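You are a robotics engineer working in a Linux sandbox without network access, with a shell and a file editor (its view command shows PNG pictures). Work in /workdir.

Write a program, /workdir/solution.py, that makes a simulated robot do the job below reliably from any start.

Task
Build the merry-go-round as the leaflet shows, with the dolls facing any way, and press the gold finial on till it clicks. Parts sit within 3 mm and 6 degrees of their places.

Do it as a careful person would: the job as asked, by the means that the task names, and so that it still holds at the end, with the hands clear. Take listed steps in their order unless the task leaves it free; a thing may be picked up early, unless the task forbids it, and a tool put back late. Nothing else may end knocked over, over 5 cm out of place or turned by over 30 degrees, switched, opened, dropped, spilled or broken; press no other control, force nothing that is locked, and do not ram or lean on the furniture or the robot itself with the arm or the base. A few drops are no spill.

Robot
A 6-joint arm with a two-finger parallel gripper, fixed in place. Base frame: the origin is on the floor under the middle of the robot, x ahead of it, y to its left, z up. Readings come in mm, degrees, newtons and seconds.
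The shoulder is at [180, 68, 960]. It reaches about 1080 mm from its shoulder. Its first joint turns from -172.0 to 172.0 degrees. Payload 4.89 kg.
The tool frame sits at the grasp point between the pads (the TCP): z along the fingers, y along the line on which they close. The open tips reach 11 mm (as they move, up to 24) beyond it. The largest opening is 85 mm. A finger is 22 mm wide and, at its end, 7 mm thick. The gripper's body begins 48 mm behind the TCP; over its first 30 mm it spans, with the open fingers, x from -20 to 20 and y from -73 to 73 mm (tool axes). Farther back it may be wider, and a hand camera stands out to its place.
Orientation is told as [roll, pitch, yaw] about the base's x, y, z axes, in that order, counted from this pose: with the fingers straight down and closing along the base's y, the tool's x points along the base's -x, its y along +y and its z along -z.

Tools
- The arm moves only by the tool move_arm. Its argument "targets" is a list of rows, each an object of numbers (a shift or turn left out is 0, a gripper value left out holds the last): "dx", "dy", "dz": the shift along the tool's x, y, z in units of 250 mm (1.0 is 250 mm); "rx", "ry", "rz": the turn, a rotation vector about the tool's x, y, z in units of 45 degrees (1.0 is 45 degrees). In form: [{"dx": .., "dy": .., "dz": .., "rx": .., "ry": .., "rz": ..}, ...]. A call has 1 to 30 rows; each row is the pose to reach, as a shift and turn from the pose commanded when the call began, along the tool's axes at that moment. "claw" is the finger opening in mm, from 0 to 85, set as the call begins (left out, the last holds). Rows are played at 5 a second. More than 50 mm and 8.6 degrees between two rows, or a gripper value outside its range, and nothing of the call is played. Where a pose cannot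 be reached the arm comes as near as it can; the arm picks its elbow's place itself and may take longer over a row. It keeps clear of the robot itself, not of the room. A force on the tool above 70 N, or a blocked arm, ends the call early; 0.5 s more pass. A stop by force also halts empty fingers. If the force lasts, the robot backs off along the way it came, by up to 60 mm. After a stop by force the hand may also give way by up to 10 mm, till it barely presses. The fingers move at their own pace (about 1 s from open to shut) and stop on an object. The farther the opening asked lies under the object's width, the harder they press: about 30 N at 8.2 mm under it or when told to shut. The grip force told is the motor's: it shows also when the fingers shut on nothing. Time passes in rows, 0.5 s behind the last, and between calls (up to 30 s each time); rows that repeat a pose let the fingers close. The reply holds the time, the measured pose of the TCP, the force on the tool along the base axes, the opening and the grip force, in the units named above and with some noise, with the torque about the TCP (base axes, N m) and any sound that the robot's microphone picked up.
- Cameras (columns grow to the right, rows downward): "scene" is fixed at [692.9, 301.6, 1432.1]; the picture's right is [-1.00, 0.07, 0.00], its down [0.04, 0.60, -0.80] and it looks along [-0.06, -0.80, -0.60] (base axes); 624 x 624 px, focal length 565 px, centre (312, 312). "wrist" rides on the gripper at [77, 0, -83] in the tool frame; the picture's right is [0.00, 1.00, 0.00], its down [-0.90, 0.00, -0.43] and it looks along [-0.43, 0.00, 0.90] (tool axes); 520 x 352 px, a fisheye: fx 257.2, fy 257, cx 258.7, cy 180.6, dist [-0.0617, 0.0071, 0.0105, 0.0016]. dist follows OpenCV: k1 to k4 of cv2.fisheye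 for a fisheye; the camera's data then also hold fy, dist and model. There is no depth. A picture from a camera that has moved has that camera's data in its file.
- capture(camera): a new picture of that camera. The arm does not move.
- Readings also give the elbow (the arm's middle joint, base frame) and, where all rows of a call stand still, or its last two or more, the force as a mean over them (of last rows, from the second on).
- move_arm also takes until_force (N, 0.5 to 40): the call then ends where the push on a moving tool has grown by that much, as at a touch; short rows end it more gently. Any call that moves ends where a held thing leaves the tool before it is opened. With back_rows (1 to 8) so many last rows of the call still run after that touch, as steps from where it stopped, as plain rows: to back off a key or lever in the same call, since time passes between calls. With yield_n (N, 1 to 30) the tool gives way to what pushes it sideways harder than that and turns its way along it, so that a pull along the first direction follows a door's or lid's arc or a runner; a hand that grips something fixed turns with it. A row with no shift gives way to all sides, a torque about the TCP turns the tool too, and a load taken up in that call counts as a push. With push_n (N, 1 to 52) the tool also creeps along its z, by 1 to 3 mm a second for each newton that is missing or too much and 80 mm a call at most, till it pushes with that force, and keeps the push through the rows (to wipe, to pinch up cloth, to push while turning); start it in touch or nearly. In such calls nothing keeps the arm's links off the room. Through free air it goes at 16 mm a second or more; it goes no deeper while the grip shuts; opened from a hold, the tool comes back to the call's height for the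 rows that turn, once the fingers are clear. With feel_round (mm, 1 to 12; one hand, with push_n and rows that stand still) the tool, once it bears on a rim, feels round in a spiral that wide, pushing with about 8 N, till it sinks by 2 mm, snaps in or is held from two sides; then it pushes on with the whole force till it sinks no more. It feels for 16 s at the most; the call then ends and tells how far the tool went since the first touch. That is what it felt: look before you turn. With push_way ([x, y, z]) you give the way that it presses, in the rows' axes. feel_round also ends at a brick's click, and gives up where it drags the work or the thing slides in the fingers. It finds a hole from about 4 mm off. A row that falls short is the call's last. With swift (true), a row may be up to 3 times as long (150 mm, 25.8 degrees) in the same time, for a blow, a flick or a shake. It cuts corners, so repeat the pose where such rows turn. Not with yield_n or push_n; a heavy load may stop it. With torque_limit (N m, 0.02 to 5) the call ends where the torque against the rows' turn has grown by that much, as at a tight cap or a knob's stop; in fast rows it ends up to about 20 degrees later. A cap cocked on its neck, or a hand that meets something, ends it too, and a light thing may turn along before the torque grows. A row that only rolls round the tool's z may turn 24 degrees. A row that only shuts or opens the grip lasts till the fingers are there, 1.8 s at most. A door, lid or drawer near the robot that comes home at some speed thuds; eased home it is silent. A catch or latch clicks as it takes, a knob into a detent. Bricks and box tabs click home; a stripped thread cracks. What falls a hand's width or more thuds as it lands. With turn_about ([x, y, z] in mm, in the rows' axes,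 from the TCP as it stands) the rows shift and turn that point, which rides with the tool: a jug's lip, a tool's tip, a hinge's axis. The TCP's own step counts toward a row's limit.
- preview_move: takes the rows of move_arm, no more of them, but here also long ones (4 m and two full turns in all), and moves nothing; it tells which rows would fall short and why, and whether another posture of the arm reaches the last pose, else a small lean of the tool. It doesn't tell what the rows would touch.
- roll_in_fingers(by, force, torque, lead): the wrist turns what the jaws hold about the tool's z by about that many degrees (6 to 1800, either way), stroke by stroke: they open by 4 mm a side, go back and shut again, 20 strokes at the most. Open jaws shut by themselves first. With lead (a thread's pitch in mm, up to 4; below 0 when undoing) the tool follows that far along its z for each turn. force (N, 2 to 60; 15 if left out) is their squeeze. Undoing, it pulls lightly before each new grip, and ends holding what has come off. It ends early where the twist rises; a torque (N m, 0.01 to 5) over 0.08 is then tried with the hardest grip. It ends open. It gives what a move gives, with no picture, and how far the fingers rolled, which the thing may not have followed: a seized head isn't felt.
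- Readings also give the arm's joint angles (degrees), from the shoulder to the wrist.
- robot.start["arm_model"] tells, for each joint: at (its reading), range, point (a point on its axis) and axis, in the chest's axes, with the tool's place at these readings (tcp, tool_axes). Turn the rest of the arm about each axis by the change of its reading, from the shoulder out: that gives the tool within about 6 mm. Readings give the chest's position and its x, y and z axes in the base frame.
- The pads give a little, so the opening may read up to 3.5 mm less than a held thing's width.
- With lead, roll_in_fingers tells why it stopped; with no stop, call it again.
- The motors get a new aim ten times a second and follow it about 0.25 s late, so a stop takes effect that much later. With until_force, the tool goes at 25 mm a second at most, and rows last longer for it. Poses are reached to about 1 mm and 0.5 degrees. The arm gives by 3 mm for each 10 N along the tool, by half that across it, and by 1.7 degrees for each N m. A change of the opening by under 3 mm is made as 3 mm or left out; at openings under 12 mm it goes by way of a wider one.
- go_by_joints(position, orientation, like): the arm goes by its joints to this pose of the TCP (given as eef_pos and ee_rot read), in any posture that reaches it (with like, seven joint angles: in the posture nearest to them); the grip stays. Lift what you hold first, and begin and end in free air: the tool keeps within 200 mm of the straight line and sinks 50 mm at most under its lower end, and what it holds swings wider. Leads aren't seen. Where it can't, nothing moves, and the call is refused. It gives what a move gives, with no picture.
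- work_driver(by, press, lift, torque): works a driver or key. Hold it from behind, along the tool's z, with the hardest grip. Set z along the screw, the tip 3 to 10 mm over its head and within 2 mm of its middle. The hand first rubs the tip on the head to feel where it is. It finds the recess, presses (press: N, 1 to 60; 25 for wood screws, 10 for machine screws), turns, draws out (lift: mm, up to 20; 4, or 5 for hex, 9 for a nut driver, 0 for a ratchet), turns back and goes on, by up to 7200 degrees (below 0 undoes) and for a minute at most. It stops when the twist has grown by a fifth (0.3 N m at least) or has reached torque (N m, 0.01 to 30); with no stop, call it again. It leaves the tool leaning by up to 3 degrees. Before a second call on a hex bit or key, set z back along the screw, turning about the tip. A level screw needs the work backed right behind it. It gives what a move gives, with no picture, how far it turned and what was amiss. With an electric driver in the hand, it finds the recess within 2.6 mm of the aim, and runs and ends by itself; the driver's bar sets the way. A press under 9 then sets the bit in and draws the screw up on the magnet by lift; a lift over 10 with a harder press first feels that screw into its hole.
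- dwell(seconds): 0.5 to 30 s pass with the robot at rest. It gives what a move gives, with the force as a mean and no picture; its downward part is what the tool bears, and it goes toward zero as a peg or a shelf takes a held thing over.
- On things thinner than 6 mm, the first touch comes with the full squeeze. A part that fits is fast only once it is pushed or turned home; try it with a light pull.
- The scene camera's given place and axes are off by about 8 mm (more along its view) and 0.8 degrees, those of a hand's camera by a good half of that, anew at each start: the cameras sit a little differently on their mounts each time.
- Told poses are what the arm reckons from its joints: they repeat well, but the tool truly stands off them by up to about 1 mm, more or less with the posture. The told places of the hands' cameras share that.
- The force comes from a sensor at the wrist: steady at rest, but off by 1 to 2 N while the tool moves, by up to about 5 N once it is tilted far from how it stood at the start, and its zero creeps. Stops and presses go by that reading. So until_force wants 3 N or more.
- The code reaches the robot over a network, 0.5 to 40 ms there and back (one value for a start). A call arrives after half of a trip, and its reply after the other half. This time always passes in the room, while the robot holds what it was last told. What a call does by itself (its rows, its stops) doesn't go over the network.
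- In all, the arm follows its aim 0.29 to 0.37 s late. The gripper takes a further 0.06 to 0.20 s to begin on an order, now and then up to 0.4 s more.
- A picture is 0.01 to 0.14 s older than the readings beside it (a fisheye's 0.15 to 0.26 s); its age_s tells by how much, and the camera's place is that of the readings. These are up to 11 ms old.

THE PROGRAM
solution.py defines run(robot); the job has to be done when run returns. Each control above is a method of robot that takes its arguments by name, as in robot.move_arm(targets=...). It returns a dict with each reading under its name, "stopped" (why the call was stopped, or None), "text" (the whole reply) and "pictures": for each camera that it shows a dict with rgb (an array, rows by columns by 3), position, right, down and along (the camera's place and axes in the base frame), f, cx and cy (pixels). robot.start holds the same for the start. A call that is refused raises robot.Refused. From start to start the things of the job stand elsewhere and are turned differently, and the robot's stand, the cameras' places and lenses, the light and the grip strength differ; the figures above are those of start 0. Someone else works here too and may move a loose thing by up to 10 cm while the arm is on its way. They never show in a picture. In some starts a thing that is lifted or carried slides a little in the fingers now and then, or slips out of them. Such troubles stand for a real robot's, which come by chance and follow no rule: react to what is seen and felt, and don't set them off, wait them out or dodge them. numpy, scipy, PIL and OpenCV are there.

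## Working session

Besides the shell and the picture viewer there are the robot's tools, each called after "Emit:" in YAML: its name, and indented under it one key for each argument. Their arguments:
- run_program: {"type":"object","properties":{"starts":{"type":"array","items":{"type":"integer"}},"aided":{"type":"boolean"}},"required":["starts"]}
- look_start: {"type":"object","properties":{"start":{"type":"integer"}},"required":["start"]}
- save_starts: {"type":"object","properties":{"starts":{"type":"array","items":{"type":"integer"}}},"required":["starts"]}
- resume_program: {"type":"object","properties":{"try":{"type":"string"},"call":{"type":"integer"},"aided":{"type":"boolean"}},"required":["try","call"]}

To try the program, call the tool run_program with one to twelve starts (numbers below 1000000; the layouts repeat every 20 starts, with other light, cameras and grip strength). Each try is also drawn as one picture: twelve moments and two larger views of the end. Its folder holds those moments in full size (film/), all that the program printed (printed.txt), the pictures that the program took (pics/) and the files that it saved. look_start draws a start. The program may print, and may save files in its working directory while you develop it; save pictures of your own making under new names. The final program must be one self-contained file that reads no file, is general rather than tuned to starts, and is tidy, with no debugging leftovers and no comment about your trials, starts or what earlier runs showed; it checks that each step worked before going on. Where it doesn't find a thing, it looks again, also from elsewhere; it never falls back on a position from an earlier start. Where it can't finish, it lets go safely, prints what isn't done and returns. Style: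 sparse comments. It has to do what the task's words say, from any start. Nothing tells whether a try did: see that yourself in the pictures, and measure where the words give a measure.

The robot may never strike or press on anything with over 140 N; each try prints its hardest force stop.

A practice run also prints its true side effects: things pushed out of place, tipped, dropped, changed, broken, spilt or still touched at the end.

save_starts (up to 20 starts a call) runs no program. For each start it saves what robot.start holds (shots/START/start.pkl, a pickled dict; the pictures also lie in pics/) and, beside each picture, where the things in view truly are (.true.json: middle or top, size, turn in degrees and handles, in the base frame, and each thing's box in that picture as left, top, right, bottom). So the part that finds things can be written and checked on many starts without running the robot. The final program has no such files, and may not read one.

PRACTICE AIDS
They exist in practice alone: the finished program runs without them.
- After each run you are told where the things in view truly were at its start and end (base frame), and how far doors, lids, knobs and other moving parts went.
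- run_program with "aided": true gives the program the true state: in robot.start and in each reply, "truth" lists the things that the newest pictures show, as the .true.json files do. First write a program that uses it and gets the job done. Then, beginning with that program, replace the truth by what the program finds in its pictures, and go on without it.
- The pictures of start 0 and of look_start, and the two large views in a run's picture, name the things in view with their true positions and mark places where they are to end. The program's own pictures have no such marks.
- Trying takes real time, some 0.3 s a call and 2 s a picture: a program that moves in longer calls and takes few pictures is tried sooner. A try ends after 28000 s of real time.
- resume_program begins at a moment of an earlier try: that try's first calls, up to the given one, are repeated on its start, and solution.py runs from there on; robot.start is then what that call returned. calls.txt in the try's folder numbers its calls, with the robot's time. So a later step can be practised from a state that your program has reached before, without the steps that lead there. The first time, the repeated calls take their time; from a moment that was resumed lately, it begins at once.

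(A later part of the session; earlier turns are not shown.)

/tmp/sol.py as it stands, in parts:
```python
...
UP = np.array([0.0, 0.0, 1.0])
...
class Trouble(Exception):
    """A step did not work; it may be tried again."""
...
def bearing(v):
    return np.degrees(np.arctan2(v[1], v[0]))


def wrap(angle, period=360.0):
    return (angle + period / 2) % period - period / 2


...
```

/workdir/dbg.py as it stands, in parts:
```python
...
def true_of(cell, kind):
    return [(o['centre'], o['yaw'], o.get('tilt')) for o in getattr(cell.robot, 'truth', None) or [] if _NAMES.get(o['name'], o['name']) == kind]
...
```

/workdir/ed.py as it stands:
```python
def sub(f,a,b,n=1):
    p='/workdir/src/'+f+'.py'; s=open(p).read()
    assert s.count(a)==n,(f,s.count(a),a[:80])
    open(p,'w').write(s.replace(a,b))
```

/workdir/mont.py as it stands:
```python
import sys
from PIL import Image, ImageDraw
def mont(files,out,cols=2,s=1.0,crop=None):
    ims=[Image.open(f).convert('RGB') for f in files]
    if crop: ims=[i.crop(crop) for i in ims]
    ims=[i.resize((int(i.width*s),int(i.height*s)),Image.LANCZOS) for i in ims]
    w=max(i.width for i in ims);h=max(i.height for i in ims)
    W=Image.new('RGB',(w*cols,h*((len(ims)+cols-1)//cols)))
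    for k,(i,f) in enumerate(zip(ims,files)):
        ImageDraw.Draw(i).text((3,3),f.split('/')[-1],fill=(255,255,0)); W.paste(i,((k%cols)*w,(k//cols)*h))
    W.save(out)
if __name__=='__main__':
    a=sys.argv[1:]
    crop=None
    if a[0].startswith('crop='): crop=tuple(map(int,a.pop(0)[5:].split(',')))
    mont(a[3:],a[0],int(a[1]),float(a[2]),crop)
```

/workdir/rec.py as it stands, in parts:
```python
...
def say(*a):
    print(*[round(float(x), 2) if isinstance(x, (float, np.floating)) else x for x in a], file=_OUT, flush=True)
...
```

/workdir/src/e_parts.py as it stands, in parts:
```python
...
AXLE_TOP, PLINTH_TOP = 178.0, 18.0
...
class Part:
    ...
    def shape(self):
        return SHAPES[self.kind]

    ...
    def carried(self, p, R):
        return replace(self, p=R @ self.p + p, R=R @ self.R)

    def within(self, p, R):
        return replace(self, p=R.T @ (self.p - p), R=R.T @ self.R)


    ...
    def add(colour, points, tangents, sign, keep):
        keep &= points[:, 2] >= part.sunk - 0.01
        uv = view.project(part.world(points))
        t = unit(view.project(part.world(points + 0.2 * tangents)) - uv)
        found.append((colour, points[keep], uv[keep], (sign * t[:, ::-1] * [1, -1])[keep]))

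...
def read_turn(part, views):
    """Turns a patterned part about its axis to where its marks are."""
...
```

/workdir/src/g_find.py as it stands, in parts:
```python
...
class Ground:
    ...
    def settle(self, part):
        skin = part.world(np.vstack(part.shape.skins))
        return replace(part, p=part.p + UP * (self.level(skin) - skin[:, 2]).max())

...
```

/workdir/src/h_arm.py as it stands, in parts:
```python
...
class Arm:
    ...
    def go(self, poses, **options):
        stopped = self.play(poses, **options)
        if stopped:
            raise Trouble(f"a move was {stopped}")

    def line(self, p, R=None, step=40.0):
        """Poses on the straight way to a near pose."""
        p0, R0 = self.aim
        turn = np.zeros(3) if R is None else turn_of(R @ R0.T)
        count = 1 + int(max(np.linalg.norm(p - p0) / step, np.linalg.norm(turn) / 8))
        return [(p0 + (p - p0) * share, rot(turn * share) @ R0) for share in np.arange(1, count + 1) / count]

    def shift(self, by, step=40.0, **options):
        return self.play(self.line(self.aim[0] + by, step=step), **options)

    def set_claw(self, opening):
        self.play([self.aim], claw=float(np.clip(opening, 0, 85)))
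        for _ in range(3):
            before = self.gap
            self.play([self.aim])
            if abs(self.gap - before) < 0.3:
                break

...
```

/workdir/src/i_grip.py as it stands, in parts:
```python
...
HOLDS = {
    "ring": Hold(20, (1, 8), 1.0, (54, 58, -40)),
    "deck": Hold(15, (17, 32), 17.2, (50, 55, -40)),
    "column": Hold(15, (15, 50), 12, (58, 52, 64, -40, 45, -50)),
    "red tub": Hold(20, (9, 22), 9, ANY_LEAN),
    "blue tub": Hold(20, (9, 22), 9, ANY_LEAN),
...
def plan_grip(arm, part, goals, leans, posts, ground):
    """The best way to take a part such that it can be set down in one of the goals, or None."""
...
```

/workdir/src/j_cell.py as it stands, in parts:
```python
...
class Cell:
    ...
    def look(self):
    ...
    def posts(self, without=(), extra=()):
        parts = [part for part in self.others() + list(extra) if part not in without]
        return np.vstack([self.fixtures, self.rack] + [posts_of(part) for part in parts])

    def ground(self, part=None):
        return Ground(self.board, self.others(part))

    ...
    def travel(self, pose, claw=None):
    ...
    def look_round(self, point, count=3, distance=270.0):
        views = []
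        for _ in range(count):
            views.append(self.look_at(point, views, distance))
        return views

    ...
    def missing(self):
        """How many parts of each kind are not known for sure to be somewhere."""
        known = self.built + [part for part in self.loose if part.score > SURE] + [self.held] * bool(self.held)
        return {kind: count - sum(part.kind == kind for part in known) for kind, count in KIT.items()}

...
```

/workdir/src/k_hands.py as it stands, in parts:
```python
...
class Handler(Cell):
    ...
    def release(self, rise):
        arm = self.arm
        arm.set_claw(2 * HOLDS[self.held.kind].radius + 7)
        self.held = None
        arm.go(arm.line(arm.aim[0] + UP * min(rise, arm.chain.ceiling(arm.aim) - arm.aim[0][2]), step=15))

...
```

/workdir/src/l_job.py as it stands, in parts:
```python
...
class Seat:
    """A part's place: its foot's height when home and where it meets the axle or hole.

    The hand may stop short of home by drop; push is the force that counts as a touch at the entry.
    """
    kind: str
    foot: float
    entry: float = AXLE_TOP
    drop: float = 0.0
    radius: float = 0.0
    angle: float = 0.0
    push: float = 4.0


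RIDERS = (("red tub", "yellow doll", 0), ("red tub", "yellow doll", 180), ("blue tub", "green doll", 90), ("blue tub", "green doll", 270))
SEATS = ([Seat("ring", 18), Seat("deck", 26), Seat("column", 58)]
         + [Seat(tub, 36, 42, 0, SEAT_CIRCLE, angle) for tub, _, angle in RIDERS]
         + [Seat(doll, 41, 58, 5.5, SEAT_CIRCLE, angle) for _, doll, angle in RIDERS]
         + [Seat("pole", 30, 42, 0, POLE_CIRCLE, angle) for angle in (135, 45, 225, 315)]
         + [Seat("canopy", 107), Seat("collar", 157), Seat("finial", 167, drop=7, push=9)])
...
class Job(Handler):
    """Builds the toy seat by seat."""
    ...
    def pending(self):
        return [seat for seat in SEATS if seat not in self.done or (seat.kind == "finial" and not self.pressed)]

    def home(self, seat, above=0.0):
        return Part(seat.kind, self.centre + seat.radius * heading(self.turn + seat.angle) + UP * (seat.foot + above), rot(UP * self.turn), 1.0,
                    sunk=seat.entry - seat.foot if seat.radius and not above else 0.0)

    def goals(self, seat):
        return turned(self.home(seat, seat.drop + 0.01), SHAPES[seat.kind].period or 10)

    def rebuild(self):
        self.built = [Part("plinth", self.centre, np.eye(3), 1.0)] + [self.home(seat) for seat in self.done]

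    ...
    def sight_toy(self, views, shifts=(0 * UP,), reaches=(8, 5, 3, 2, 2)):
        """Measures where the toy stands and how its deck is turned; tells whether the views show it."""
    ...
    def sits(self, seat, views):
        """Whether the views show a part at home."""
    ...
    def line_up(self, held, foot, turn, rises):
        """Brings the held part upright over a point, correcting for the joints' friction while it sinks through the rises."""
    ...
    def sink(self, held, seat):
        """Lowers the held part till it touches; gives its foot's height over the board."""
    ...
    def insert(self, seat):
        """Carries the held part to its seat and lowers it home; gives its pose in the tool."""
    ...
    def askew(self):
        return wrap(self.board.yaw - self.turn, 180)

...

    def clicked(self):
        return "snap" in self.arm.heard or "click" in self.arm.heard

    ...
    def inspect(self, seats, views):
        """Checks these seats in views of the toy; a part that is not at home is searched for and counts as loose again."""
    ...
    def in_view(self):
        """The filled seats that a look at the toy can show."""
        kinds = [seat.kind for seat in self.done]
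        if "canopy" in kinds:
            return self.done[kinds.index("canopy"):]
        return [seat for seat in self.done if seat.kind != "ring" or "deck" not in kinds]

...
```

```bash
cd /workdir && sed -n 565,692p solution.py; for s in 023_start116 022_start102 022_start108; do ls runs/$s/pics/*_wrist.png | sed -n '26,37p'; done > /tmp/fl.txt; ./py mont.py /tmp/m1.png 6 0.45 $(cat /tmp/fl.txt)
```

```text
    return [np.concatenate(column) for column in zip(*out)] if out else None


def refine(part, views, prior, reaches=(8, 6, 4, 3, 2, 2), others=()):
    """Fits a part's pose to its edges. prior(part) gives the likely pose, a frame and the spreads in that frame."""
    others = [other for other in others if other.kind != part.kind or apart(other.p, part.p) > 8]
    swell = 0.0
    for reach in reaches:
        likely, frame, spread = prior(part)
        pivot = part.middle
        tilt = turn_of(part.R @ likely.R.T) if part.shape.period else turn_of(swing(likely.axis, part.axis))
        stiff = np.zeros((7, 7))
        stiff[:3, :3] = stiff[3:6, 3:6] = frame.T
        stiff[6, 6] = 1
        stiff /= np.r_[spread, 0.4][:, None]
        strain = stiff @ np.r_[pivot - likely.middle, tilt, swell]
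        rows, wanted, trust, hits, expected = [], [], [], 0.0, 0.0
        for view in views:
            near = [o for o in others if angle_between(o.middle - view.p, pivot - view.p) < np.degrees(
                (o.shape.height + 2 * o.shape.radius) / 1.5 / np.linalg.norm(o.middle - view.p)
                + (part.shape.height + 2 * part.shape.radius) / 2 / np.linalg.norm(pivot - view.p))]
            edges = measure_edges(view, part, reach, near)
            if edges is None:
                continue
            points, normal, offset, good, outer = edges
            where = part.world(points)
            uv = view.project(where)
            grad = np.stack([((view.project(where + 0.1 * e) - uv) * normal).sum(1) / 0.1 for e in np.eye(3)], 1)
            rows.append(np.c_[grad, np.radians(np.cross(where - pivot, grad)), outer])
            wanted.append(offset - swell * outer)
            trust.append(good * min(1.0, 20 / (good.sum() + 1e-9)) / 0.4 ** 2)
            hits += ((good > 0) * np.exp(-0.5 * (wanted[-1] / 1.0) ** 2)).sum()
            expected += len(offset)
        if not rows:
            return replace(part, score=0.0)
        J, wanted, trust = np.vstack(rows), np.concatenate(wanted), np.concatenate(trust)
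        step = np.zeros(7)
        for width in (reach, reach / 2, reach / 4, reach / 4):
            w = trust / (1 + ((J @ step - wanted) / max(width, 0.6)) ** 2) ** 1.5
            step = np.linalg.solve((J.T * w) @ J + stiff.T @ stiff + 1e-3 * np.eye(7), (J.T * w) @ wanted - stiff.T @ strain)
        if not any(x or y for x, y, *_ in part.shape.rims):
            step[3:6] -= part.axis * (part.axis @ step[3:6])
        turn, swell = rot(step[3:6]), swell + step[6]
        part = replace(part, p=pivot + step[:3] + turn @ (part.p - pivot), R=turn @ part.R, score=hits / (expected + 8))
    return part


def around(likely, shift=(8, 8, 1), turn=(1, 1, 10), frame=np.eye(3)):
    return lambda part: (likely, frame, np.r_[shift, turn])


def read_turn(part, views):
    """Turns a patterned part about its axis to where its marks are."""
    colour, sign, radius, height, angle, width = part.shape.marks
    angles = np.arange(0, 360, 0.5)
    outward, toward = np.array([heading(a) for a in angles]), unit(views[0].p - part.at(height)) @ part.R
    sideways = part.kind == "column" and len(views) == 1 and toward[2] < 0.4
    if sideways:
        radius, height = part.shape.radius, 0.8 * height
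    profile, weight = votes(views, colour, part.world(radius * outward + height * UP))
    weight = weight * (outward @ toward > 0.6) if sideways else weight
    fold = (-1, int(2 * part.shape.period))
    profile = (profile * weight).reshape(fold).sum(0) / (weight.reshape(fold).sum(0) + 1e-9)
    profile = ndi.gaussian_filter1d(sign * profile, 0.8 * width, mode="wrap")
    return replace(part, R=part.R @ rot(UP * wrap(angles[profile.argmax()] - angle, part.shape.period)))


def votes(views, colour, points):
    """The mean of a colour over the views that show the points, and how well they are shown."""
    total, weights = 0.0, 0.0
    for view in views:
        uv = view.project(points)
        weight = view.shows(uv) / (1 + (np.linalg.norm(points - view.p, axis=-1) / 400) ** 4)
        total, weights = total + weight * view.sample(view.colour(colour), uv), weights + weight
    return total / (weights + 1e-6), weights


# ---------------------------------------------------------------- the things round the parts

LEAFLET = np.array([427.0, 306.0])
RACK_HEIGHT = 18.0


def leaflet_points(board, x, flat):
    axes = board.axes @ rot(UP * x[2]) @ rot([-x[3], 0, 0])
    return board.world([x[0], x[1], -BOARD_THICK]) + flat[..., :1] * axes[:, 0] + flat[..., 1:] * axes[:, 2]


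def find_leaflet(views, board):
    """The leaflet's place along and behind the board, its turn and its tilt."""
    width, height = LEAFLET
    edge = np.array([(a * width, h, 0, s) for h, s in ((0, -1), (height, 1)) for a in np.linspace(-0.47, 0.47, 24)]
                    + [(s * width / 2, a * height, s, 0) for s in (-1, 1) for a in np.linspace(0.04, 0.96, 18)])

    def misfit(x, margin):
        offsets = np.array([0.3, 0.65, 1.0, -0.3, -0.65, -1.0])[:, None, None] * margin
        points, total = leaflet_points(board, x, edge[:, :2] + offsets * edge[:, 2:]), 0.0
        for view in views:
            uv = view.project(points)
            paper = view.sample(view.colour("paper"), uv)
            total += ((paper[:3] - paper[3:]) * view.shows(uv).all(0)).mean()
        return total

    guesses = [(u, v, yaw, 33) for u in range(-200, 201, 40) for v in range(190, 320, 30) for yaw in range(-24, 25, 12)]
    x = np.array(min(guesses, key=lambda guess: misfit(guess, 35)), float)
    for margin in (24, 10):
        start = x + np.vstack([np.zeros(4), np.diag([4, 4, 1, 1]) * margin / 8])
        x = minimize(misfit, x, (margin,), method="Nelder-Mead", options=dict(initial_simplex=start, xatol=0.5, fatol=1e-3)).x
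    return x


def leaflet_posts(board, x):
    flat = np.stack(np.meshgrid(np.linspace(-0.5, 0.5, 22), np.linspace(0.03, 1, 15)), -1).reshape(-1, 2) * LEAFLET
    points = leaflet_points(board, x - [0, 0, 0, 3], flat)
    back = leaflet_points(board, x + [0, 0, 0, 12], flat[-22:])
    back[:, 2] = points[-1, 2]
    return np.array([(px, py, 15.0, pz) for px, py, pz in np.vstack([points, back])])


def cloth_posts(views, board):
    u, v = np.meshgrid(np.arange(-760.0, 761, 14), np.arange(-300.0, 421, 14))
    points = board.world(np.stack([u, v, 0 * u - 3], -1))
    pink, weight = votes(views, "pink", points)
    patch = ndi.binary_opening((pink > 0.4) & (weight > 0.2) & (board.inset(points) < 0), np.ones((2, 2)))
    depth = 14 * ndi.distance_transform_edt(ndi.binary_fill_holes(patch))
    return np.c_[points[depth > 0][:, :2], np.full((depth > 0).sum(), 10.0), board.z - BOARD_THICK + np.minimum(1.2 * depth[depth > 0], 85)]
```

View /tmp/m1.png

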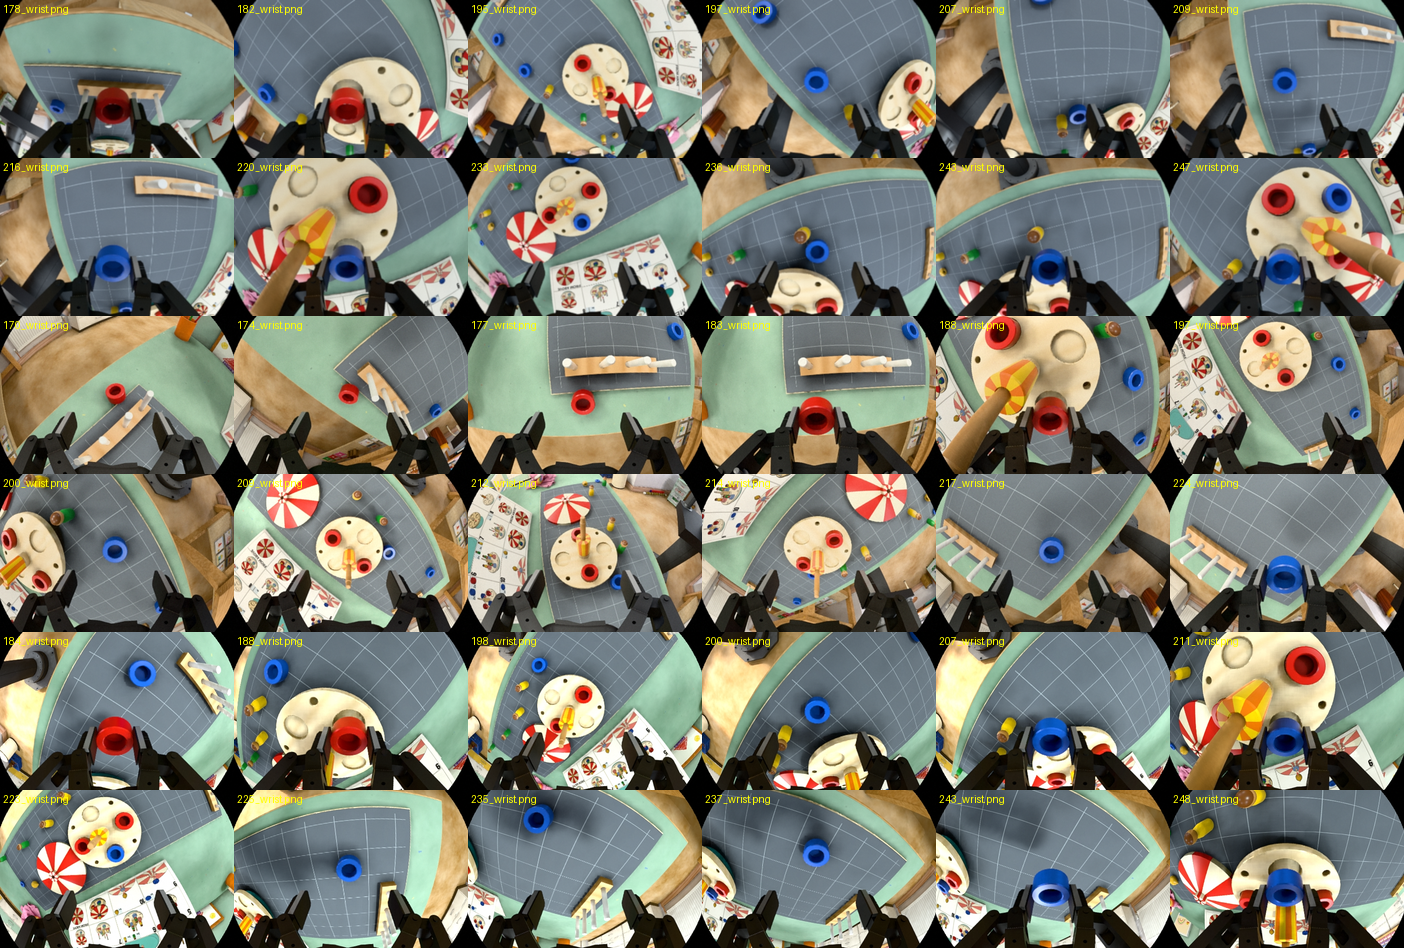

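```bash
cd /workdir && cat build.py; echo ------; cat dbg.py; echo ------; cat rec.py; echo ------; ls *.py | tr '\n' ' '; echo; grep -n "say(" src/l_job.py | head -20; sed -n '/^class Ground/,/^def fit_loose/p' solution.py | head -50
```

```text
import ast,glob,sys
def source(): return '\n\n\n'.join(open(f).read().strip('\n') for f in sorted(glob.glob('/workdir/src/[a-z]_*.py')))+'\n'
def clean(s):
    drop=set()
    for n in ast.walk(ast.parse(s)):
        if isinstance(n,ast.Expr) and isinstance(n.value,ast.Call) and getattr(n.value.func,'id','')=='say': drop|=set(range(n.lineno,n.end_lineno+1))
    return ''.join(l for i,l in enumerate(s.splitlines(True),1) if i not in drop)
if __name__=='__main__':
    s=source() if sys.argv[1:] else clean(source())
    for t in sys.argv[1:]: s+='\n\n'+open(t).read()
    ast.parse(s); open('/workdir/solution.py','w').write(s.rstrip()+'\n')
------
def hb(h):
    return f"foot{h.p.round(1)} lean{np.degrees(np.arctan2(h.axis[0], -h.axis[2])):.1f} s{h.score:.2f}"
_NAMES = {'bearing ring':'ring','round deck':'deck','striped centre column':'column','yellow peg doll':'yellow doll','green peg doll':'green doll','canopy pole':'pole','striped canopy':'canopy','gold finial':'finial','blue collar':'collar','merry-go-round plinth':'plinth'}
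def true_of(cell, kind):
    return [(o['centre'], o['yaw'], o.get('tilt')) for o in getattr(cell.robot, 'truth', None) or [] if _NAMES.get(o['name'], o['name']) == kind]
def true_held(cell, view):
    mid = cell.held.carried(*view.tool).middle
    t = sorted(true_of(cell, cell.held.kind), key=lambda o: np.linalg.norm(o[0] - mid))
    return (str((view.tool[1].T @ (t[0][0] - mid)).round(1)), t[0][2]) if t else None
------
import pickle as _pickle, traceback as _tb, time as _time, re as _re
np.set_printoptions(precision=2, suppress=True, linewidth=200)
_LOG = []
_OUT = open("trace.txt", "w")
def say(*a):
    print(*[round(float(x), 2) if isinstance(x, (float, np.floating)) else x for x in a], file=_OUT, flush=True)
class _Rec:
    def __init__(s, robot):
        s._r = robot; s.Refused = robot.Refused; s.start = robot.start; s.n = 0; s.truth = robot.start.get("truth")
        _LOG.append(("start", {}, s._pack(robot.start)))
    def _pack(s, r):
        r = dict(r)
        r["pictures"] = {k: dict(v, rgb=cv2.imencode(".png", np.asarray(v["rgb"]))[1]) for k, v in (r.get("pictures") or {}).items()}
        return r
    def __getattr__(s, name):
        def call(**k):
            s.n += 1
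            try: r = getattr(s._r, name)(**k)
            except s.Refused as e:
                _LOG.append((name, k, str(e))); say(f"  #{s.n} {name} REFUSED", e); raise
            _LOG.append((name, k, s._pack(r)))
            if r.get("truth") is not None: s.truth = r["truth"]
            if name == "capture": say(f"  #{s.n} capture")
            else:
                extra = [l for l in r["text"].split("\n") if l.split(":")[0] not in ("time","eef_pos","ee_rot","contact_force","torque","finger_gap","gripper_force","joint angles","elbow","chest position","chest axes","joints allow a turn about the tool's z of","truth","mean force") and not l.startswith("stopped")]
                say(f"  #{s.n} t{r['time']} n{len(k.get('targets', []))}", {a: b for a, b in k.items() if a != "targets"} or "", r["eef_pos"], r["ee_rot"], "F", r["contact_force"], "g", r["finger_gap"], r["gripper_force"], (r["stopped"] or "").replace("the force on the tool changed by as much as was asked; the commanded pose now lies on the row's line, as far along as the tool got","TOUCH"), "MF%s" % r["mean force"] if "mean force" in r else "", extra or "", "")
            return r
        return call
_run = run
def run(robot):
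    r = _Rec(robot)
    try: _run(r)
    except Exception:
        say(_tb.format_exc()); print(_tb.format_exc()[-600:])
    finally:
        _pickle.dump(_LOG, open("replies.pkl", "wb"))
------
audit.py build.py core0.py dbg.py dev.py dims.py dry.py ds.py ed.py mont.py pre_canopy.py rec.py replay.py solution.py st.py t_cover.py t_fin.py t_find.py t_grip.py t_held.py t_lean.py t_moved.py t_peck.py t_plan.py t_slide.py t_slip.py t_yellow.py vis0.py x1.py x2.py x3.py x3b.py x4.py x5.py x6.py x7.py x8.py 
78:            say("  spin?", spin, fit.score)
80:        say("toy", fit.kind, fit.p, "turn", bearing(fit.R[:, 0]), "s", fit.score, "moved", apart(fit.p, self.centre), "| true", true_of(self, "deck"))
105:        say("sits", seat.kind, seat.angle, "s", fit.score, "off", fit.middle - home.middle, "tilt", angle_between(fit.axis, UP),
199:            say("  lined", held.carried(*arm.pose).p - spot - UP * self.board.z, turn_of(swing(held.carried(*arm.pose).axis, UP)))
201:            say("  sunk", held.carried(*arm.pose).p - spot - UP * self.board.z, "misses", misses)
252:        say("=====", seat, self.robot.n)
333:        say("plinth", self.centre, "missing", {k: n for k, n in self.missing().items() if n})
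353:                say("TROUBLE", seat.kind, trouble)
class Ground:
    """What a part can rest on: the table, the board, the flat tops of the big parts and the floors of the pole holes."""

    def __init__(self, board, parts=()):
        self.board = board
        self.tops = [(part.p, part.shape.radius, part.at(part.shape.pieces[0][1][-1][1])[2])
                     for part in parts if part.kind in ("plinth", "deck")]
        self.holes = [part.world(POLE_CIRCLE * heading(45 + 90 * i) + 4 * UP) for part in parts if part.kind == "deck" for i in range(4)]

    def level(self, points):
        z = self.board.floor(points)
        for centre, radius, top in self.tops:
            z = np.where(np.linalg.norm(points[..., :2] - centre[:2], axis=-1) < radius, np.maximum(z, top), z)
        for hole in self.holes:
            z = np.where(np.linalg.norm(points[..., :2] - hole[:2], axis=-1) < 6, hole[2], z)
        return z

    def settle(self, part):
        skin = part.world(np.vstack(part.shape.skins))
        return replace(part, p=part.p + UP * (self.level(skin) - skin[:, 2]).max())

    def prior(self, part):
        """The pose in which a part of this stance would rest here."""
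        middle, size = part.middle, max(part.shape.radius, part.shape.height / 2)
        uneven = np.ptp(self.level(middle + size * np.array([heading(a) for a in range(0, 360, 45)]))) > 1
        if part.stance == "lying":
            axis, slack = unit(part.axis * [1, 1, 0]), 10.0 if uneven or part.kind == "finial" else 2.0
            frame, spread = np.array([axis, np.cross(UP, axis), UP]).T, (10, 10, 1.5, 1, slack, 25)
        elif part.stance == "leaning":
            axis, frame, spread = self.leaning_axis(middle, part.shape.radius), np.eye(3), (10, 10, 1.5, 4, 4, 10)
        else:
            axis, frame, spread = UP, np.eye(3), (10, 10, 0.6, 0.6, 0.6, 10)
        likely = replace(part, p=middle - axis * part.shape.height / 2, R=swing(part.axis, axis) @ part.R)
        if part.stance == "upright":
            return replace(likely, p=np.r_[likely.p[:2], self.level(likely.p * [1, 1, 0])]), frame, np.array(spread)
        height = self.settle(part).middle[2] - middle[2]
        return replace(likely, p=likely.p + UP * height), frame, np.array(spread)

    def leaning_axis(self, middle, radius):
        local = self.board.local(middle)[:2]
        beyond = np.abs(local) - BOARD_HALF
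        side = beyond.argmax()
        tilt = np.arctan2(BOARD_THICK, max(beyond[side] - 3, 0) + 0.93 * radius)
        return UP * np.cos(tilt) + self.board.axes[:, side] * np.sign(local[side]) * np.sin(tilt)


def guesses_at(kind, spot, lying, ground):
    shape = SHAPES[kind]

    def guess(axis, stance):
```

```bash
cd /workdir && cat t_slip.py; echo -----; cat t_cover.py | head -40; echo -----; cat ed.py; echo ----; sed -n 55,110p src/l_job.py
```

```text
from dev import *
import re,sys
for f in sorted(sum([glob.glob(f'runs/{r}_start*/trace.txt') for r in sys.argv[1:]],[])):
    L=open(f).read().split('\n'); run=f.split('/')[1]; b=true_board(int(run.split('start')[1])); kind=None
    for i,l in enumerate(L):
        if l.startswith('pick'): kind=re.match(r'pick (.*?) (upright|lying|leaning)',l)[1]; at=np.array(re.search(r'\[(.*?)\]',l)[1].split(),float)
        if l.startswith('  #') and 'left the tool' in l:
            p=np.array(json.loads(re.search(r'(\[[^\]]*\]) \[[^\]]*\] F',l)[1]))
            nxt=next((m for m in L[i:] if m.startswith('pick '+kind)),None)
            fd=next((m for m in L[i:i+400] if m.startswith('   found '+kind) and float(m.split()[-1])>.54),None)
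            q=fd and np.array(re.search(r'\[(.*?)\]',fd)[1].split(),float)
            print(run,kind,'from',b.local(at)[:2].round(),'slip at',b.local(p).round(),'->',None if fd is None else (b.local(q).round(),round(apart(p,q)),fd.split('[')[0].split()[-1]))
-----
"""t_cover.py RUN N COUNT SEED: random lone parts; is there a plan or a shift?"""
from dev import *
import sys
run,n,count,seed=sys.argv[1],int(sys.argv[2]),int(sys.argv[3]),int(sys.argv[4])
j=jobat(run,n); rng=np.random.default_rng(seed); res=Counter()
CASES=[(k,'up') for k in KIT if k!='plinth']+[(k,'lying') for k in ('column','red tub','green doll','pole','pole','finial','finial')]+[('red tub','inv')]
for it in range(count):
    kind,st=CASES[it%len(CASES)]; seat=[s for s in SEATS if s.kind==kind][-1]; j.done=SEATS[:SEATS.index(seat)]; j.rebuild(); j.loose=[]; sh=SHAPES[kind]
    while True:
        uv=rng.uniform([-490,-195],[490,200]); spot=j.board.world([*uv,0]); 
        if sh.radius>30 and j.board.inset(spot)<20: continue
        if rng.random()<0.6 and sh.radius<30 and abs(j.board.inset(spot))>35: continue
        g=guesses_at(kind,spot,st=='lying',j.ground()); p=g[rng.integers(len(g))]; p=replace(p,score=.8,sunk=0.)
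        if st=='lying':
            if np.ptp(j.board.floor(p.world(np.vstack(sh.skins))))>0 and (kind!='pole' or rng.random()<.7) and j.board.inset(spot)<0 and p.middle[2]>j.board.z-8+sh.radius+.5: continue
        if st=='inv': p=upside_down(p)
        posts=j.posts(); q=posts_of(p)
        if (np.linalg.norm(posts[:,None,:2]-q[:,:2],axis=-1)-posts[:,None,2]-q[:,2])[posts[:,3]<j.board.z+70].min()>12 and apart(p.middle,j.centre)>100+sh.radius: break
    j.loose=[p]; t=time.time()
    plan=j.planner(j.goals(seat),HOLDS[kind].leans)
    r='direct' if plan(p) else 'shift' if j.way_to_shift(p) else 'NONE'
    res[kind,st,r]+=1
    if r=='NONE':
        d=np.linalg.norm(j.fixtures[:,:2]-p.middle[:2],axis=1)-j.fixtures[:,2]
        print(kind,st,p.stance,uv.round(),'dir',round(bearing(p.axis)-j.board.yaw),'reach',round(apart(p.p,j.arm.chain.points[0])),'fix',round(d.min()),'inset',round(float(j.board.inset(spot))),flush=True)
print({k:v for k,v in sorted(res.items()) if k[2]!='direct'},sum(res.values()))
-----
def sub(f,a,b,n=1):
    p='/workdir/src/'+f+'.py'; s=open(p).read()
    assert s.count(a)==n,(f,s.count(a),a[:80])
    open(p,'w').write(s.replace(a,b))
----
        riders = [part for part in self.built if part.kind.endswith(("tub", "doll"))]
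        if not riders:
            return wrap(bearing(read_turn(deck, views).R[:, 0]) - self.turn)
        spins = np.arange(-180.0, 180, 2)
        merit = -np.abs(spins) / 300
        for part in riders:
            rim = part.world(np.array([0.8 * part.shape.radius * heading(angle) + 21 * UP for angle in range(0, 360, 30)]))
            points = deck.p * [1, 1, 0] + (rim - self.centre * [1, 1, 0]) @ rot(spins[:, None] * UP).transpose(0, 2, 1)
            merit += votes(views, part.shape.colour, points)[0].mean(1)
        return spins[merit.argmax()]

    def sight_toy(self, views, shifts=(0 * UP,), reaches=(8, 5, 3, 2, 2)):
        """Measures where the toy stands and how its deck is turned; tells whether the views show it."""
        def fitted(shift, spin=0.0):
            R = rot(UP * spin)
            toy = [part.carried(self.centre + shift - R @ self.centre, R) for part in self.built]
            body = [part for part in toy if part.shape.radius > 30][-1]
            others = toy + ([self.held.carried(*views[0].tool)] if self.held else [])
            return refine(body, views, around(body, (8, 8, 0.5), (0.15, 0.15, 6)), reaches, others)

        fit = max(map(fitted, shifts), key=lambda fit: fit.score)
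        spin = self.spin_of(fit, views) if fit.kind == "deck" and len(views) > 1 else 0.0
        if abs(spin) > 6:
            say("  spin?", spin, fit.score)
            fit = max(fit, fitted((fit.p - self.centre) * [1, 1, 0], spin), key=lambda fit: fit.score)
        say("toy", fit.kind, fit.p, "turn", bearing(fit.R[:, 0]), "s", fit.score, "moved", apart(fit.p, self.centre), "| true", true_of(self, "deck"))
        if fit.score < CONVINCING:
            return False
        self.centre = np.r_[fit.p[:2], self.board.z]
        if fit.kind == "deck":
            self.turn = bearing(fit.R[:, 0])
        self.rebuild()
        return True

    def find_toy(self):
        """Looks at the toy from several sides, also where it has been pushed; gives the views."""
        views = self.look_round(self.centre + UP * 50, distance=290)
        if not self.sight_toy(views):
            grid = [np.array([x, y, 0.0]) for x in range(-100, 101, 20) for y in range(-100, 101, 20)]
            self.sight_toy(views[:1], grid, (14, 8, 4))
            if not self.sight_toy(views):
                raise Trouble("the toy is not to be seen")
        return views

    def sits(self, seat, views):
        """Whether the views show a part at home."""
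        home = self.home(seat, seat.drop if seat.kind == "finial" and not self.pressed else 0.0)
        fit = refine(home, views, around(home, (0.6, 0.6, 0.6), (0.4, 0.4, 3)), (3, 2, 2), self.built)
        if fit.score < SURE:
            fit = refine(home, views, around(home, (2, 2, 2), (1.5, 1.5, 8)), (6, 4, 3, 2), self.built)
        say("sits", seat.kind, seat.angle, "s", fit.score, "off", fit.middle - home.middle, "tilt", angle_between(fit.axis, UP),
            "turn", bearing(read_turn(fit, views).R[:, 0]) - self.turn if fit.shape.period else "")
        return fit.score > 0.25 and np.linalg.norm(fit.middle - home.middle) < 3.5 and angle_between(fit.axis, UP) < 8

    def candidates(self, kind):
        """The loose parts of a kind, the sure ones if there are any, the nearest first."""
```

```bash
cd /workdir && for k in column canopy; do echo $k; grep -h "^sits $k" runs/01[5-9]_start*/trace.txt runs/02[01]_start*/trace.txt | awk '{printf "%s(%s) ", $NF, $5}' | fold -w 200; echo; done; sed -n '/    def fill/,/    def inspect/p' src/l_job.py; sed -n '/    def recover/,/    def begin/p' src/l_job.py; sed -n '/^def posts_of/,/^def rack_posts/p' solution.py
```

```text
column
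-0.5(0.69) -0.5(0.72) 0.5(0.64) 1.0(0.69) 0.5(0.84) 0.0(0.63) -0.5(0.7) 0.0(0.61) 0.0(0.69) -0.0(0.65) -0.49(0.69) -1.0(0.51) -1.0(0.57) 1.01(0.58) 1.0(0.67) 0.5(0.57) 0.51(0.78) -0.5(0.61) -0.01(0.72
) -4.0(0.49) -1.0(0.59) -0.0(0.63) 0.0(0.65) -0.0(0.73) -0.5(0.73) -0.0(0.65) 0.5(0.64) -0.0(0.49) 0.0(0.72) -0.0(0.56) -1.5(0.66) -1.5(0.71) -1.5(0.65) -1.5(0.66) -0.5(0.67) 0.5(0.55) 1.0(0.78) -0.5(
0.56) -0.0(0.7) 0.0(0.6) 2.5(0.79) 1.5(0.63) 1.0(0.8) 0.0(0.59) -0.0(0.75) -0.0(0.52) -0.5(0.55) -0.5(0.52) -0.5(0.67) -0.0(0.66) -0.5(0.79) -0.5(0.59) -0.5(0.73) -0.0(0.61) -0.5(0.63) 0.0(0.73) -0.5(
0.85) -0.5(0.76) -0.0(0.54) 0.5(0.68) -0.5(0.59) 0.0(0.68) 0.0(0.65) 0.5(0.63) 0.5(0.64) -0.0(0.66) 0.5(0.49) -0.0(0.52) 1.5(0.79) 0.5(0.6) 0.5(0.72) -0.0(0.64) 0.5(0.65) 0.5(0.67) 0.5(0.77) 0.0(0.56)
 -1.0(0.81) -0.0(0.67) 0.0(0.8) -0.0(0.79) -0.0(0.57) -0.0(0.63) -0.0(0.59) -0.5(0.62) -1.5(0.6) -0.5(0.66) 0.0(0.6) 23.5(0.77) 21.0(0.65) 18.5(0.78) 16.5(0.68) 17.0(0.64) 16.5(0.66) 0.0(0.7) -0.5(0.6
5) -0.5(0.6) -0.0(0.66) -0.5(0.49) -0.5(0.75) -0.5(0.67) 0.0(0.68) -0.0(0.63) -0.0(0.63) 2.0(0.79) 1.5(0.67) 1.5(0.66) 26.5(0.61) 25.98(0.66) 25.5(0.62) 27.45(0.66) 26.95(0.65) 27.0(0.56) 28.47(0.63) 
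29.0(0.62) 29.0(0.55) 29.5(0.58) 29.5(0.61) -30.0(0.57) -29.0(0.57) 0.0(0.68) -6.5(0.79) -14.5(0.74) -10.0(0.74) 0.5(0.67) -2.0(0.7) 0.0(0.78) 0.0(0.66) -0.5(0.81) -0.5(0.58) -0.5(0.72) -0.0(0.61) -1.
0(0.65) 0.0(0.55) 0.0(0.74) 0.0(0.56) 0.0(0.65) 2.0(0.79) 1.0(0.68) 1.0(0.64) 1.0(0.58) 1.0(0.7) 0.0(0.66) -0.5(0.68) 0.5(0.62) 0.5(0.78) 0.5(0.77) 0.5(0.79) 0.5(0.76) 0.5(0.77) 0.5(0.76) 0.5(0.76) -0
.0(0.8) 0.0(0.7) -0.0(0.65) -1.0(0.63) 0.5(0.55) 0.0(0.66) -0.0(0.51) -0.5(0.65) -0.5(0.71) -0.5(0.6) 1.0(0.69) -0.5(0.66) 0.5(0.72) 0.5(0.8) -1.0(0.74) -0.5(0.77) -0.0(0.77) 0.5(0.6) 0.0(0.56) 0.0(0.
6) -0.5(0.59) -0.5(0.57) -0.5(0.56) 0.0(0.61) -0.5(0.66) -0.5(0.63) -0.5(0.78) -0.5(0.71) 0.0(0.67) 0.5(0.72) 0.0(0.73) 0.0(0.67) 0.0(0.63) 0.5(0.78) -0.5(0.63) 0.5(0.69) 0.0(0.64) 0.0(0.56) 1.0(0.75)
 -0.0(0.72) 0.0(0.64) 0.0(0.57) -1.0(0.57) -0.5(0.64) -0.5(0.52) 
canopy
0.5(0.86) 0.5(0.58) 0.0(0.75) -0.5(0.79) -0.0(0.91) -0.0(0.63) 0.0(0.67) 0.0(0.64) -0.0(0.69) -0.0(0.64) -0.0(0.69) -0.0(0.63) 0.0(0.9) 0.0(0.9) -0.0(0.76) 0.0(0.88) -0.0(0.9) 0.5(0.81) -0.5(0.72) -0.
0(0.6) -0.0(0.9) -0.0(0.67) -0.0(0.9) 0.0(0.69) 0.5(0.9) -0.0(0.91) -0.5(0.9) 0.5(0.9) -0.5(0.9) -0.5(0.67) 0.0(0.91) -0.5(0.9) -0.5(0.9) -1.0(0.79) -0.5(0.67) -0.5(0.67) 0.5(0.88) 0.0(0.59) -0.0(0.59
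) 0.0(0.6) -0.0(0.9) -0.0(0.62) -0.0(0.9) -0.0(0.91) -0.5(0.89) -0.5(0.9) 0.0(0.79) -0.0(0.91) -0.0(0.91) 0.0(0.91) 0.0(0.61) -0.0(0.91) -0.0(0.91) 0.0(0.9) -0.0(0.91) -0.5(0.88) -0.0(0.9) 0.0(0.89) -
0.0(0.89) 0.0(0.9) 0.5(0.89) 0.0(0.85) -0.5(0.88) -0.0(0.91) -0.0(0.89) 
    def fill(self, seat):
        arm = self.arm
        say("=====", seat, self.robot.n)
        self.take(seat)
        arm.heard = ""
        held = self.insert(seat)
        if seat.radius and not seat.drop:
            self.square_deck()
        if seat.kind == "finial":
            self.press_in_grip(held, seat)
        self.settle(seat)
        self.release(max(AXLE_TOP + 20 - seat.foot, 60))
        if self.room_at(arm.aim) > 6:
            arm.set_claw(85)
        views = [self.look()]
        if not (self.sight_toy(views) and self.sits(seat, views)):
            self.inspect([seat], self.find_toy())

    def inspect(self, seats, views):
    def recover(self, seat):
        """Frees the hand after a setback and finds out how things stand."""
        arm, spot, lost = self.arm, self.arm.pose[0], None
        if self.held and self.holding():
            way = self.board.z + AXLE_TOP + 15 - self.held.carried(*arm.pose).p[2]
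            if apart(spot, self.centre) < 120 and way > 0:
                arm.shift(UP * (min(way, 45) if seat.radius else way), step=5, until_force=12, yield_n=2.5)
            self.set_down()
        elif self.held:
            lost, self.held = self.held.kind, None
        near = apart(spot, self.centre) < 200
        if lost and not near:
            self.search(lost, spot)
        if near or self.missing()[seat.kind] > 0:
            views = self.find_toy()
            if self.missing()[seat.kind] > 0 and self.sits(seat, views):
                self.settle(seat)
            self.inspect(self.in_view(), views)
        if lost and near and self.missing()[lost] > 0:
            self.search(lost, spot)

    def begin(self):
def posts_of(part):
    """Upright cylinders (x, y, radius, top) that cover a part."""
    posts = []
    tilt = np.hypot(*part.axis[:2])
    for _, outline in part.shape.pieces:
        radii, heights = np.array(outline, float).T
        levels = np.linspace(heights[0], heights[-1], 2 + int(np.ptp(radii) / 6 + np.ptp(heights) * tilt / 6))
        for low, high in zip(levels, levels[1:]):
            radius = np.interp(np.linspace(low, high, 4), heights, radii).max()
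            top = max(part.at(low)[2], part.at(high)[2]) + radius * tilt
            posts.append((*part.at((low + high) / 2)[:2], np.hypot(radius, tilt * (high - low) / 2), top))
    return np.array(posts)


def rack_posts(poles):
```

```bash
cd /workdir && grep -n "^sits column" runs/01[5-9]_start*/trace.txt runs/02[01]_start*/trace.txt | awk '{v=$NF; if (v>3.5||v<-3.5) print}' | cut -c1-150 | awk -F: '{print $1, $2, $NF}' | awk '{print $1,$2,$NF}' | column -c 200
```

```text
bash: column: command not found
```

```bash
cd /workdir && grep -n "^sits column" runs/01[5-9]_start*/trace.txt runs/02[01]_start*/trace.txt | awk '{v=$NF; if (v>3.5||v<-3.5) {split($1,a,":"); split(a[1],b,"/"); printf "%s:%s=%s  ", b[2], a[2], $NF}}' | fold -w 200
```

```text
015_start39:157=-4.0  017_start76:658=23.5  017_start76:1050=21.0  017_start76:1640=18.5  017_start76:1904=16.5  017_start76:2118=17.0  017_start76:2450=16.5  018_start49:695=26.5  018_start49:963=25.
98  018_start49:968=25.5  018_start49:1354=27.45  018_start49:1359=26.95  018_start49:1566=27.0  018_start49:1810=28.47  018_start49:1815=29.0  018_start49:2071=29.0  018_start49:2188=29.5  018_start4
9:2525=29.5  018_start49:2650=-30.0  018_start49:2655=-29.0  018_start50:620=-6.5  018_start50:1061=-14.5  018_start50:1519=-10.0  
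```

```bash
cd /workdir && for r in 017_start76:660 018_start49:700 018_start50:1065; do f=runs/${r%:*}/trace.txt; echo "== $r"; head -${r#*:} $f | grep -n "^toy\|^sits column\|=====\|TROUBLE\|spin" | sed -n '/column/,$p' | sed -e 's/Seat(kind=//; s/, foot.*angle=/ /; s/\[\(.*\)\] turn/turn/; s/| true \[(\[[^]]*\],/true/' | cut -c1-110 | head -24; done
```

```text
== 017_start76:660
129:===== 'column' 0.0, push=4.0) 93
146:toy deck turn -134.91 s 0.17 moved 0.78 true 45.0, 0)]
163:toy deck turn -135.12 s 0.78 moved 0.73 true 45.0, 0)]
164:sits column 0.0 s 0.6 off [ 0.14 -0.35 -0.1 ] tilt 0.2 turn 0.0
165:===== 'red tub' 0, push=4.0) 118
184:toy deck turn -134.96 s 0.88 moved 1.07 true 45.0, 0)]
199:toy deck turn -135.05 s 0.84 moved 0.92 true 45.0, 0)]
201:===== 'red tub' 180, push=4.0) 142
221:toy deck turn -134.89 s 0.77 moved 0.65 true 45.0, 0)]
236:toy deck turn -134.96 s 0.76 moved 0.66 true 45.0, 0)]
238:===== 'blue tub' 90, push=4.0) 166
256:toy deck turn -134.99 s 0.87 moved 0.82 true 45.0, 0)]
271:toy deck turn -134.5 s 0.85 moved 0.72 true 46.0, 0)]
273:===== 'blue tub' 270, push=4.0) 190
290:toy deck turn -134.54 s 0.82 moved 0.98 true 46.0, 0)]
302:toy deck turn -134.37 s 0.91 moved 0.99 true 46.0, 0)]
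304:===== 'yellow doll' 0, push=4.0) 211
319:toy deck turn -134.24 s 0.89 moved 0.55 true 46.0, 0)]
334:toy deck turn -134.41 s 0.91 moved 0.57 true 46.0, 0)]
336:===== 'yellow doll' 180, push=4.0) 233
356:toy deck turn -134.42 s 0.86 moved 0.03 true 46.0, 0)]
371:toy deck turn -134.36 s 0.88 moved 0.32 true 46.0, 0)]
373:===== 'green doll' 90, push=4.0) 257
390:toy deck turn -134.46 s 0.87 moved 0.44 true 46.0, 0)]
== 018_start49:700
139:===== 'column' 0.0, push=4.0) 96
157:  spin? -20.87 0.44
158:toy deck turn -133.86 s 0.44 moved 0.35 true -45.0, 0)]
175:toy deck turn -135.06 s 0.81 moved 0.31 true -45.0, 0)]
176:sits column 0.0 s 0.79 off [-0.88  0.52 -0.07] tilt 0.26 turn 2.0
177:===== 'red tub' 0, push=4.0) 121
196:toy deck turn -135.03 s 0.91 moved 0.43 true -45.0, 0)]
208:toy deck turn -134.84 s 0.86 moved 0.33 true -45.0, 0)]
210:===== 'red tub' 180, push=4.0) 142
231:toy deck turn -134.83 s 0.86 moved 0.89 true -45.0, 0)]
246:toy deck turn -134.31 s 0.85 moved 0.93 true -45.0, 0)]
248:===== 'blue tub' 90, push=4.0) 167
288:TROUBLE blue tub TEST flipped
295:toy deck turn -134.6 s 0.81 moved 0.34 true -45.0, 0)]
297:sits column 0.0 s 0.67 off [-0.74  0.47  0.52] tilt 0.23 turn 1.5
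303:===== 'blue tub' 90, push=4.0) 202
321:toy deck turn -134.52 s 0.84 moved 0.34 true -45.0, 0)]
336:toy deck turn -134.5 s 0.89 moved 0.42 true -45.0, 0)]
338:===== 'blue tub' 270, push=4.0) 226
358:TROUBLE blue tub it has slid in the fingers
373:toy deck turn -134.72 s 0.84 moved 0.13 true -45.0, 0)]
375:sits column 0.0 s 0.66 off [-0.32  0.45  0.84] tilt 0.15 turn 1.5
383:===== 'blue tub' 270, push=4.0) 253
400:  spin? -180.0 0.82
== 018_start50:1065
129:===== 'column' 0.0, push=4.0) 94
147:  spin? -30.0 0.0
148:toy deck turn -134.46 s 0.0 moved 0.0 true -134.0, 0)]
181:toy deck turn -134.35 s 0.81 moved 0.96 true -134.0, 0)]
182:sits column 0.0 s 0.68 off [0.33 0.46 0.06] tilt 0.06 turn 0.0
183:===== 'red tub' 0, push=4.0) 131
201:toy deck turn -134.39 s 0.87 moved 0.69 true -134.0, 0)]
216:toy deck turn -134.31 s 0.88 moved 0.29 true -134.0, 0)]
218:===== 'red tub' 180, push=4.0) 155
232:TROUBLE red tub the fingers did not close on it
233:===== 'red tub' 180, push=4.0) 164
255:  spin? -178.0 0.8
256:toy deck turn 45.53 s 0.81 moved 0.35 true -134.0, 0)]
262:  spin? -178.0 0.83
263:toy deck turn -134.59 s 0.86 moved 0.54 true -134.0, 0)]
269:  spin? -178.0 0.81
270:toy deck turn 45.36 s 0.81 moved 0.5 true -135.0, 0)]
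599:TROUBLE red tub it does not go home
615:toy deck turn 45.17 s 0.04 moved 2.29 true -153.0, 0)]
616:  spin? 160.0 0.74
617:toy deck turn -152.77 s 0.76 moved 91.86 true -153.0, 0)]
618:toy deck turn -152.77 s 0.78 moved 0.47 true -153.0, 0)]
620:sits column 0.0 s 0.79 off [-0.02  0.45  0.17] tilt 0.05 turn -6.5
626:===== 'red tub' 180, push=4.0) 439
```

```bash
cd /workdir && cat > /tmp/e1.py <<'EOF'
import sys; sys.path.insert(0,'/workdir')
from ed import sub
sub('l_job','''        """Looks at the toy from several sides, also where it has been pushed; gives the views."""
        views = self.look_round(self.centre + UP * 50, distance=290)
        if not self.sight_toy(views):
            grid = [np.array([x, y, 0.0]) for x in range(-100, 101, 20) for y in range(-100, 101, 20)]
            self.sight_toy(views[:1], grid, (14, 8, 4))
            if not self.sight_toy(views):
                raise Trouble("the toy is not to be seen")
        return views
''','''        """Looks at the toy from several sides and gives the views; it may have been pushed, or covered by a part that fell home."""
        views = self.look_round(self.centre + UP * 50, distance=290)
        grid = [np.array([x, y, 0.0]) for x in range(-100, 101, 20) for y in range(-100, 101, 20)]
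        covers = [seat for seat in self.pending()[:1] if seat.kind in ("deck", "canopy") and self.missing()[seat.kind] > 0]
        done, centre, turn = list(self.done), self.centre, self.turn
        for pushed, cover in itertools.product((False, True), [None] + covers):
            if cover:
                self.settle(cover)
            if pushed:
                self.sight_toy(views[:1], grid, (14, 8, 4))
            if self.sight_toy(views):
                return views
            self.done, self.centre, self.turn = list(done), centre, turn
            self.rebuild()
        raise Trouble("the toy is not to be seen")
''')
sub('l_job','''    def clicked(self):
''','''    def square_stripes(self, seat, views):
        """Turns a striped part on the axle if it has fallen home askew."""
        arm, hold, seen = self.arm, HOLDS[seat.kind], read_turn(self.home(seat), views)
        say("stripes", seat.kind, wrap(bearing(seen.R[:, 0]) - self.turn, seen.shape.period), "| true", true_of(self, seat.kind))
        if abs(wrap(bearing(seen.R[:, 0]) - self.turn, seen.shape.period)) < 4:
            return
        grip = plan_grip(arm, seen, self.goals(seat), hold.leans, self.posts(self.built[-1:]), self.ground())
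        if not grip:
            raise Trouble("it sits askew and the hand cannot get at it")
        self.travel((grip.pose[0] + UP * seat.rise, grip.pose[1]), claw=grip.opening)
        pose = (grip.pose[0] - (arm.pose[0] - arm.aim[0]), grip.pose[1])
        arm.go(arm.line(*pose, step=5) + [pose], until_force=8)
        arm.set_claw(2 * hold.radius - 9)
        self.held = seen.within(*arm.pose)
        self.line_up(self.held, seen.p, self.turn, (3, 3, 3))
        self.sink(self.held, seat)
        self.release(seat.rise)
        if not self.sits(seat, [self.look()]):
            raise Trouble("it does not sit after the turn")

    def clicked(self):
''')
sub('l_job','''        self.release(max(AXLE_TOP + 20 - seat.foot, 60))
''','''        self.release(seat.rise)
''')
sub('l_job','''    push: float = 4.0

''','''    push: float = 4.0

    @property
    def rise(self):
        """How far the hand rises from here to be clear of the toy."""
        return max(AXLE_TOP + 20 - self.foot, 60)

''')
sub('l_job','''            self.inspect(self.in_view(), views)
        if lost''','''            self.inspect(self.in_view(), views)
            if seat in self.done and seat.kind in ("column", "canopy"):
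                self.square_stripes(seat, views)
        if lost''')
EOF
python3 /tmp/e1.py && cat > inj_drop.py <<'EOF'
# dev only: lets the deck, column and canopy fall down the axle askew
_line_up, _sink, _dropped = Job.line_up, Job.sink, set()
def _lu(self, held, foot, turn, rises):
    off = {"deck": 14, "column": -21, "canopy": 17}.get(held.kind, 0) if held.kind not in _dropped else 0
    return _line_up(self, held, foot, turn + off, rises)
def _sk(self, held, seat):
    if seat.kind in ("deck", "column", "canopy") and seat.kind not in _dropped:
        way = held.carried(*self.arm.pose).p[2] - self.board.z - (seat.entry - 22)
        if self.arm.shift(-UP * way, step=1.3, until_force=seat.push):
            return held.carried(*self.arm.pose).p[2] - self.board.z
        _dropped.add(seat.kind)
        if seat.kind != "canopy":
            self.arm.shift(-UP * (seat.entry - 22 - seat.foot - 35), step=5, until_force=10, yield_n=2.5)
        self.arm.set_claw(2 * HOLDS[seat.kind].radius + 9)
        raise Trouble("TEST let fall")
    return _sink(self, held, seat)
Job.line_up, Job.sink = _lu, _sk
EOF
python3 build.py dbg.py inj_drop.py rec.py && ./py -c "import solution"
```

```text
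(no output)
```

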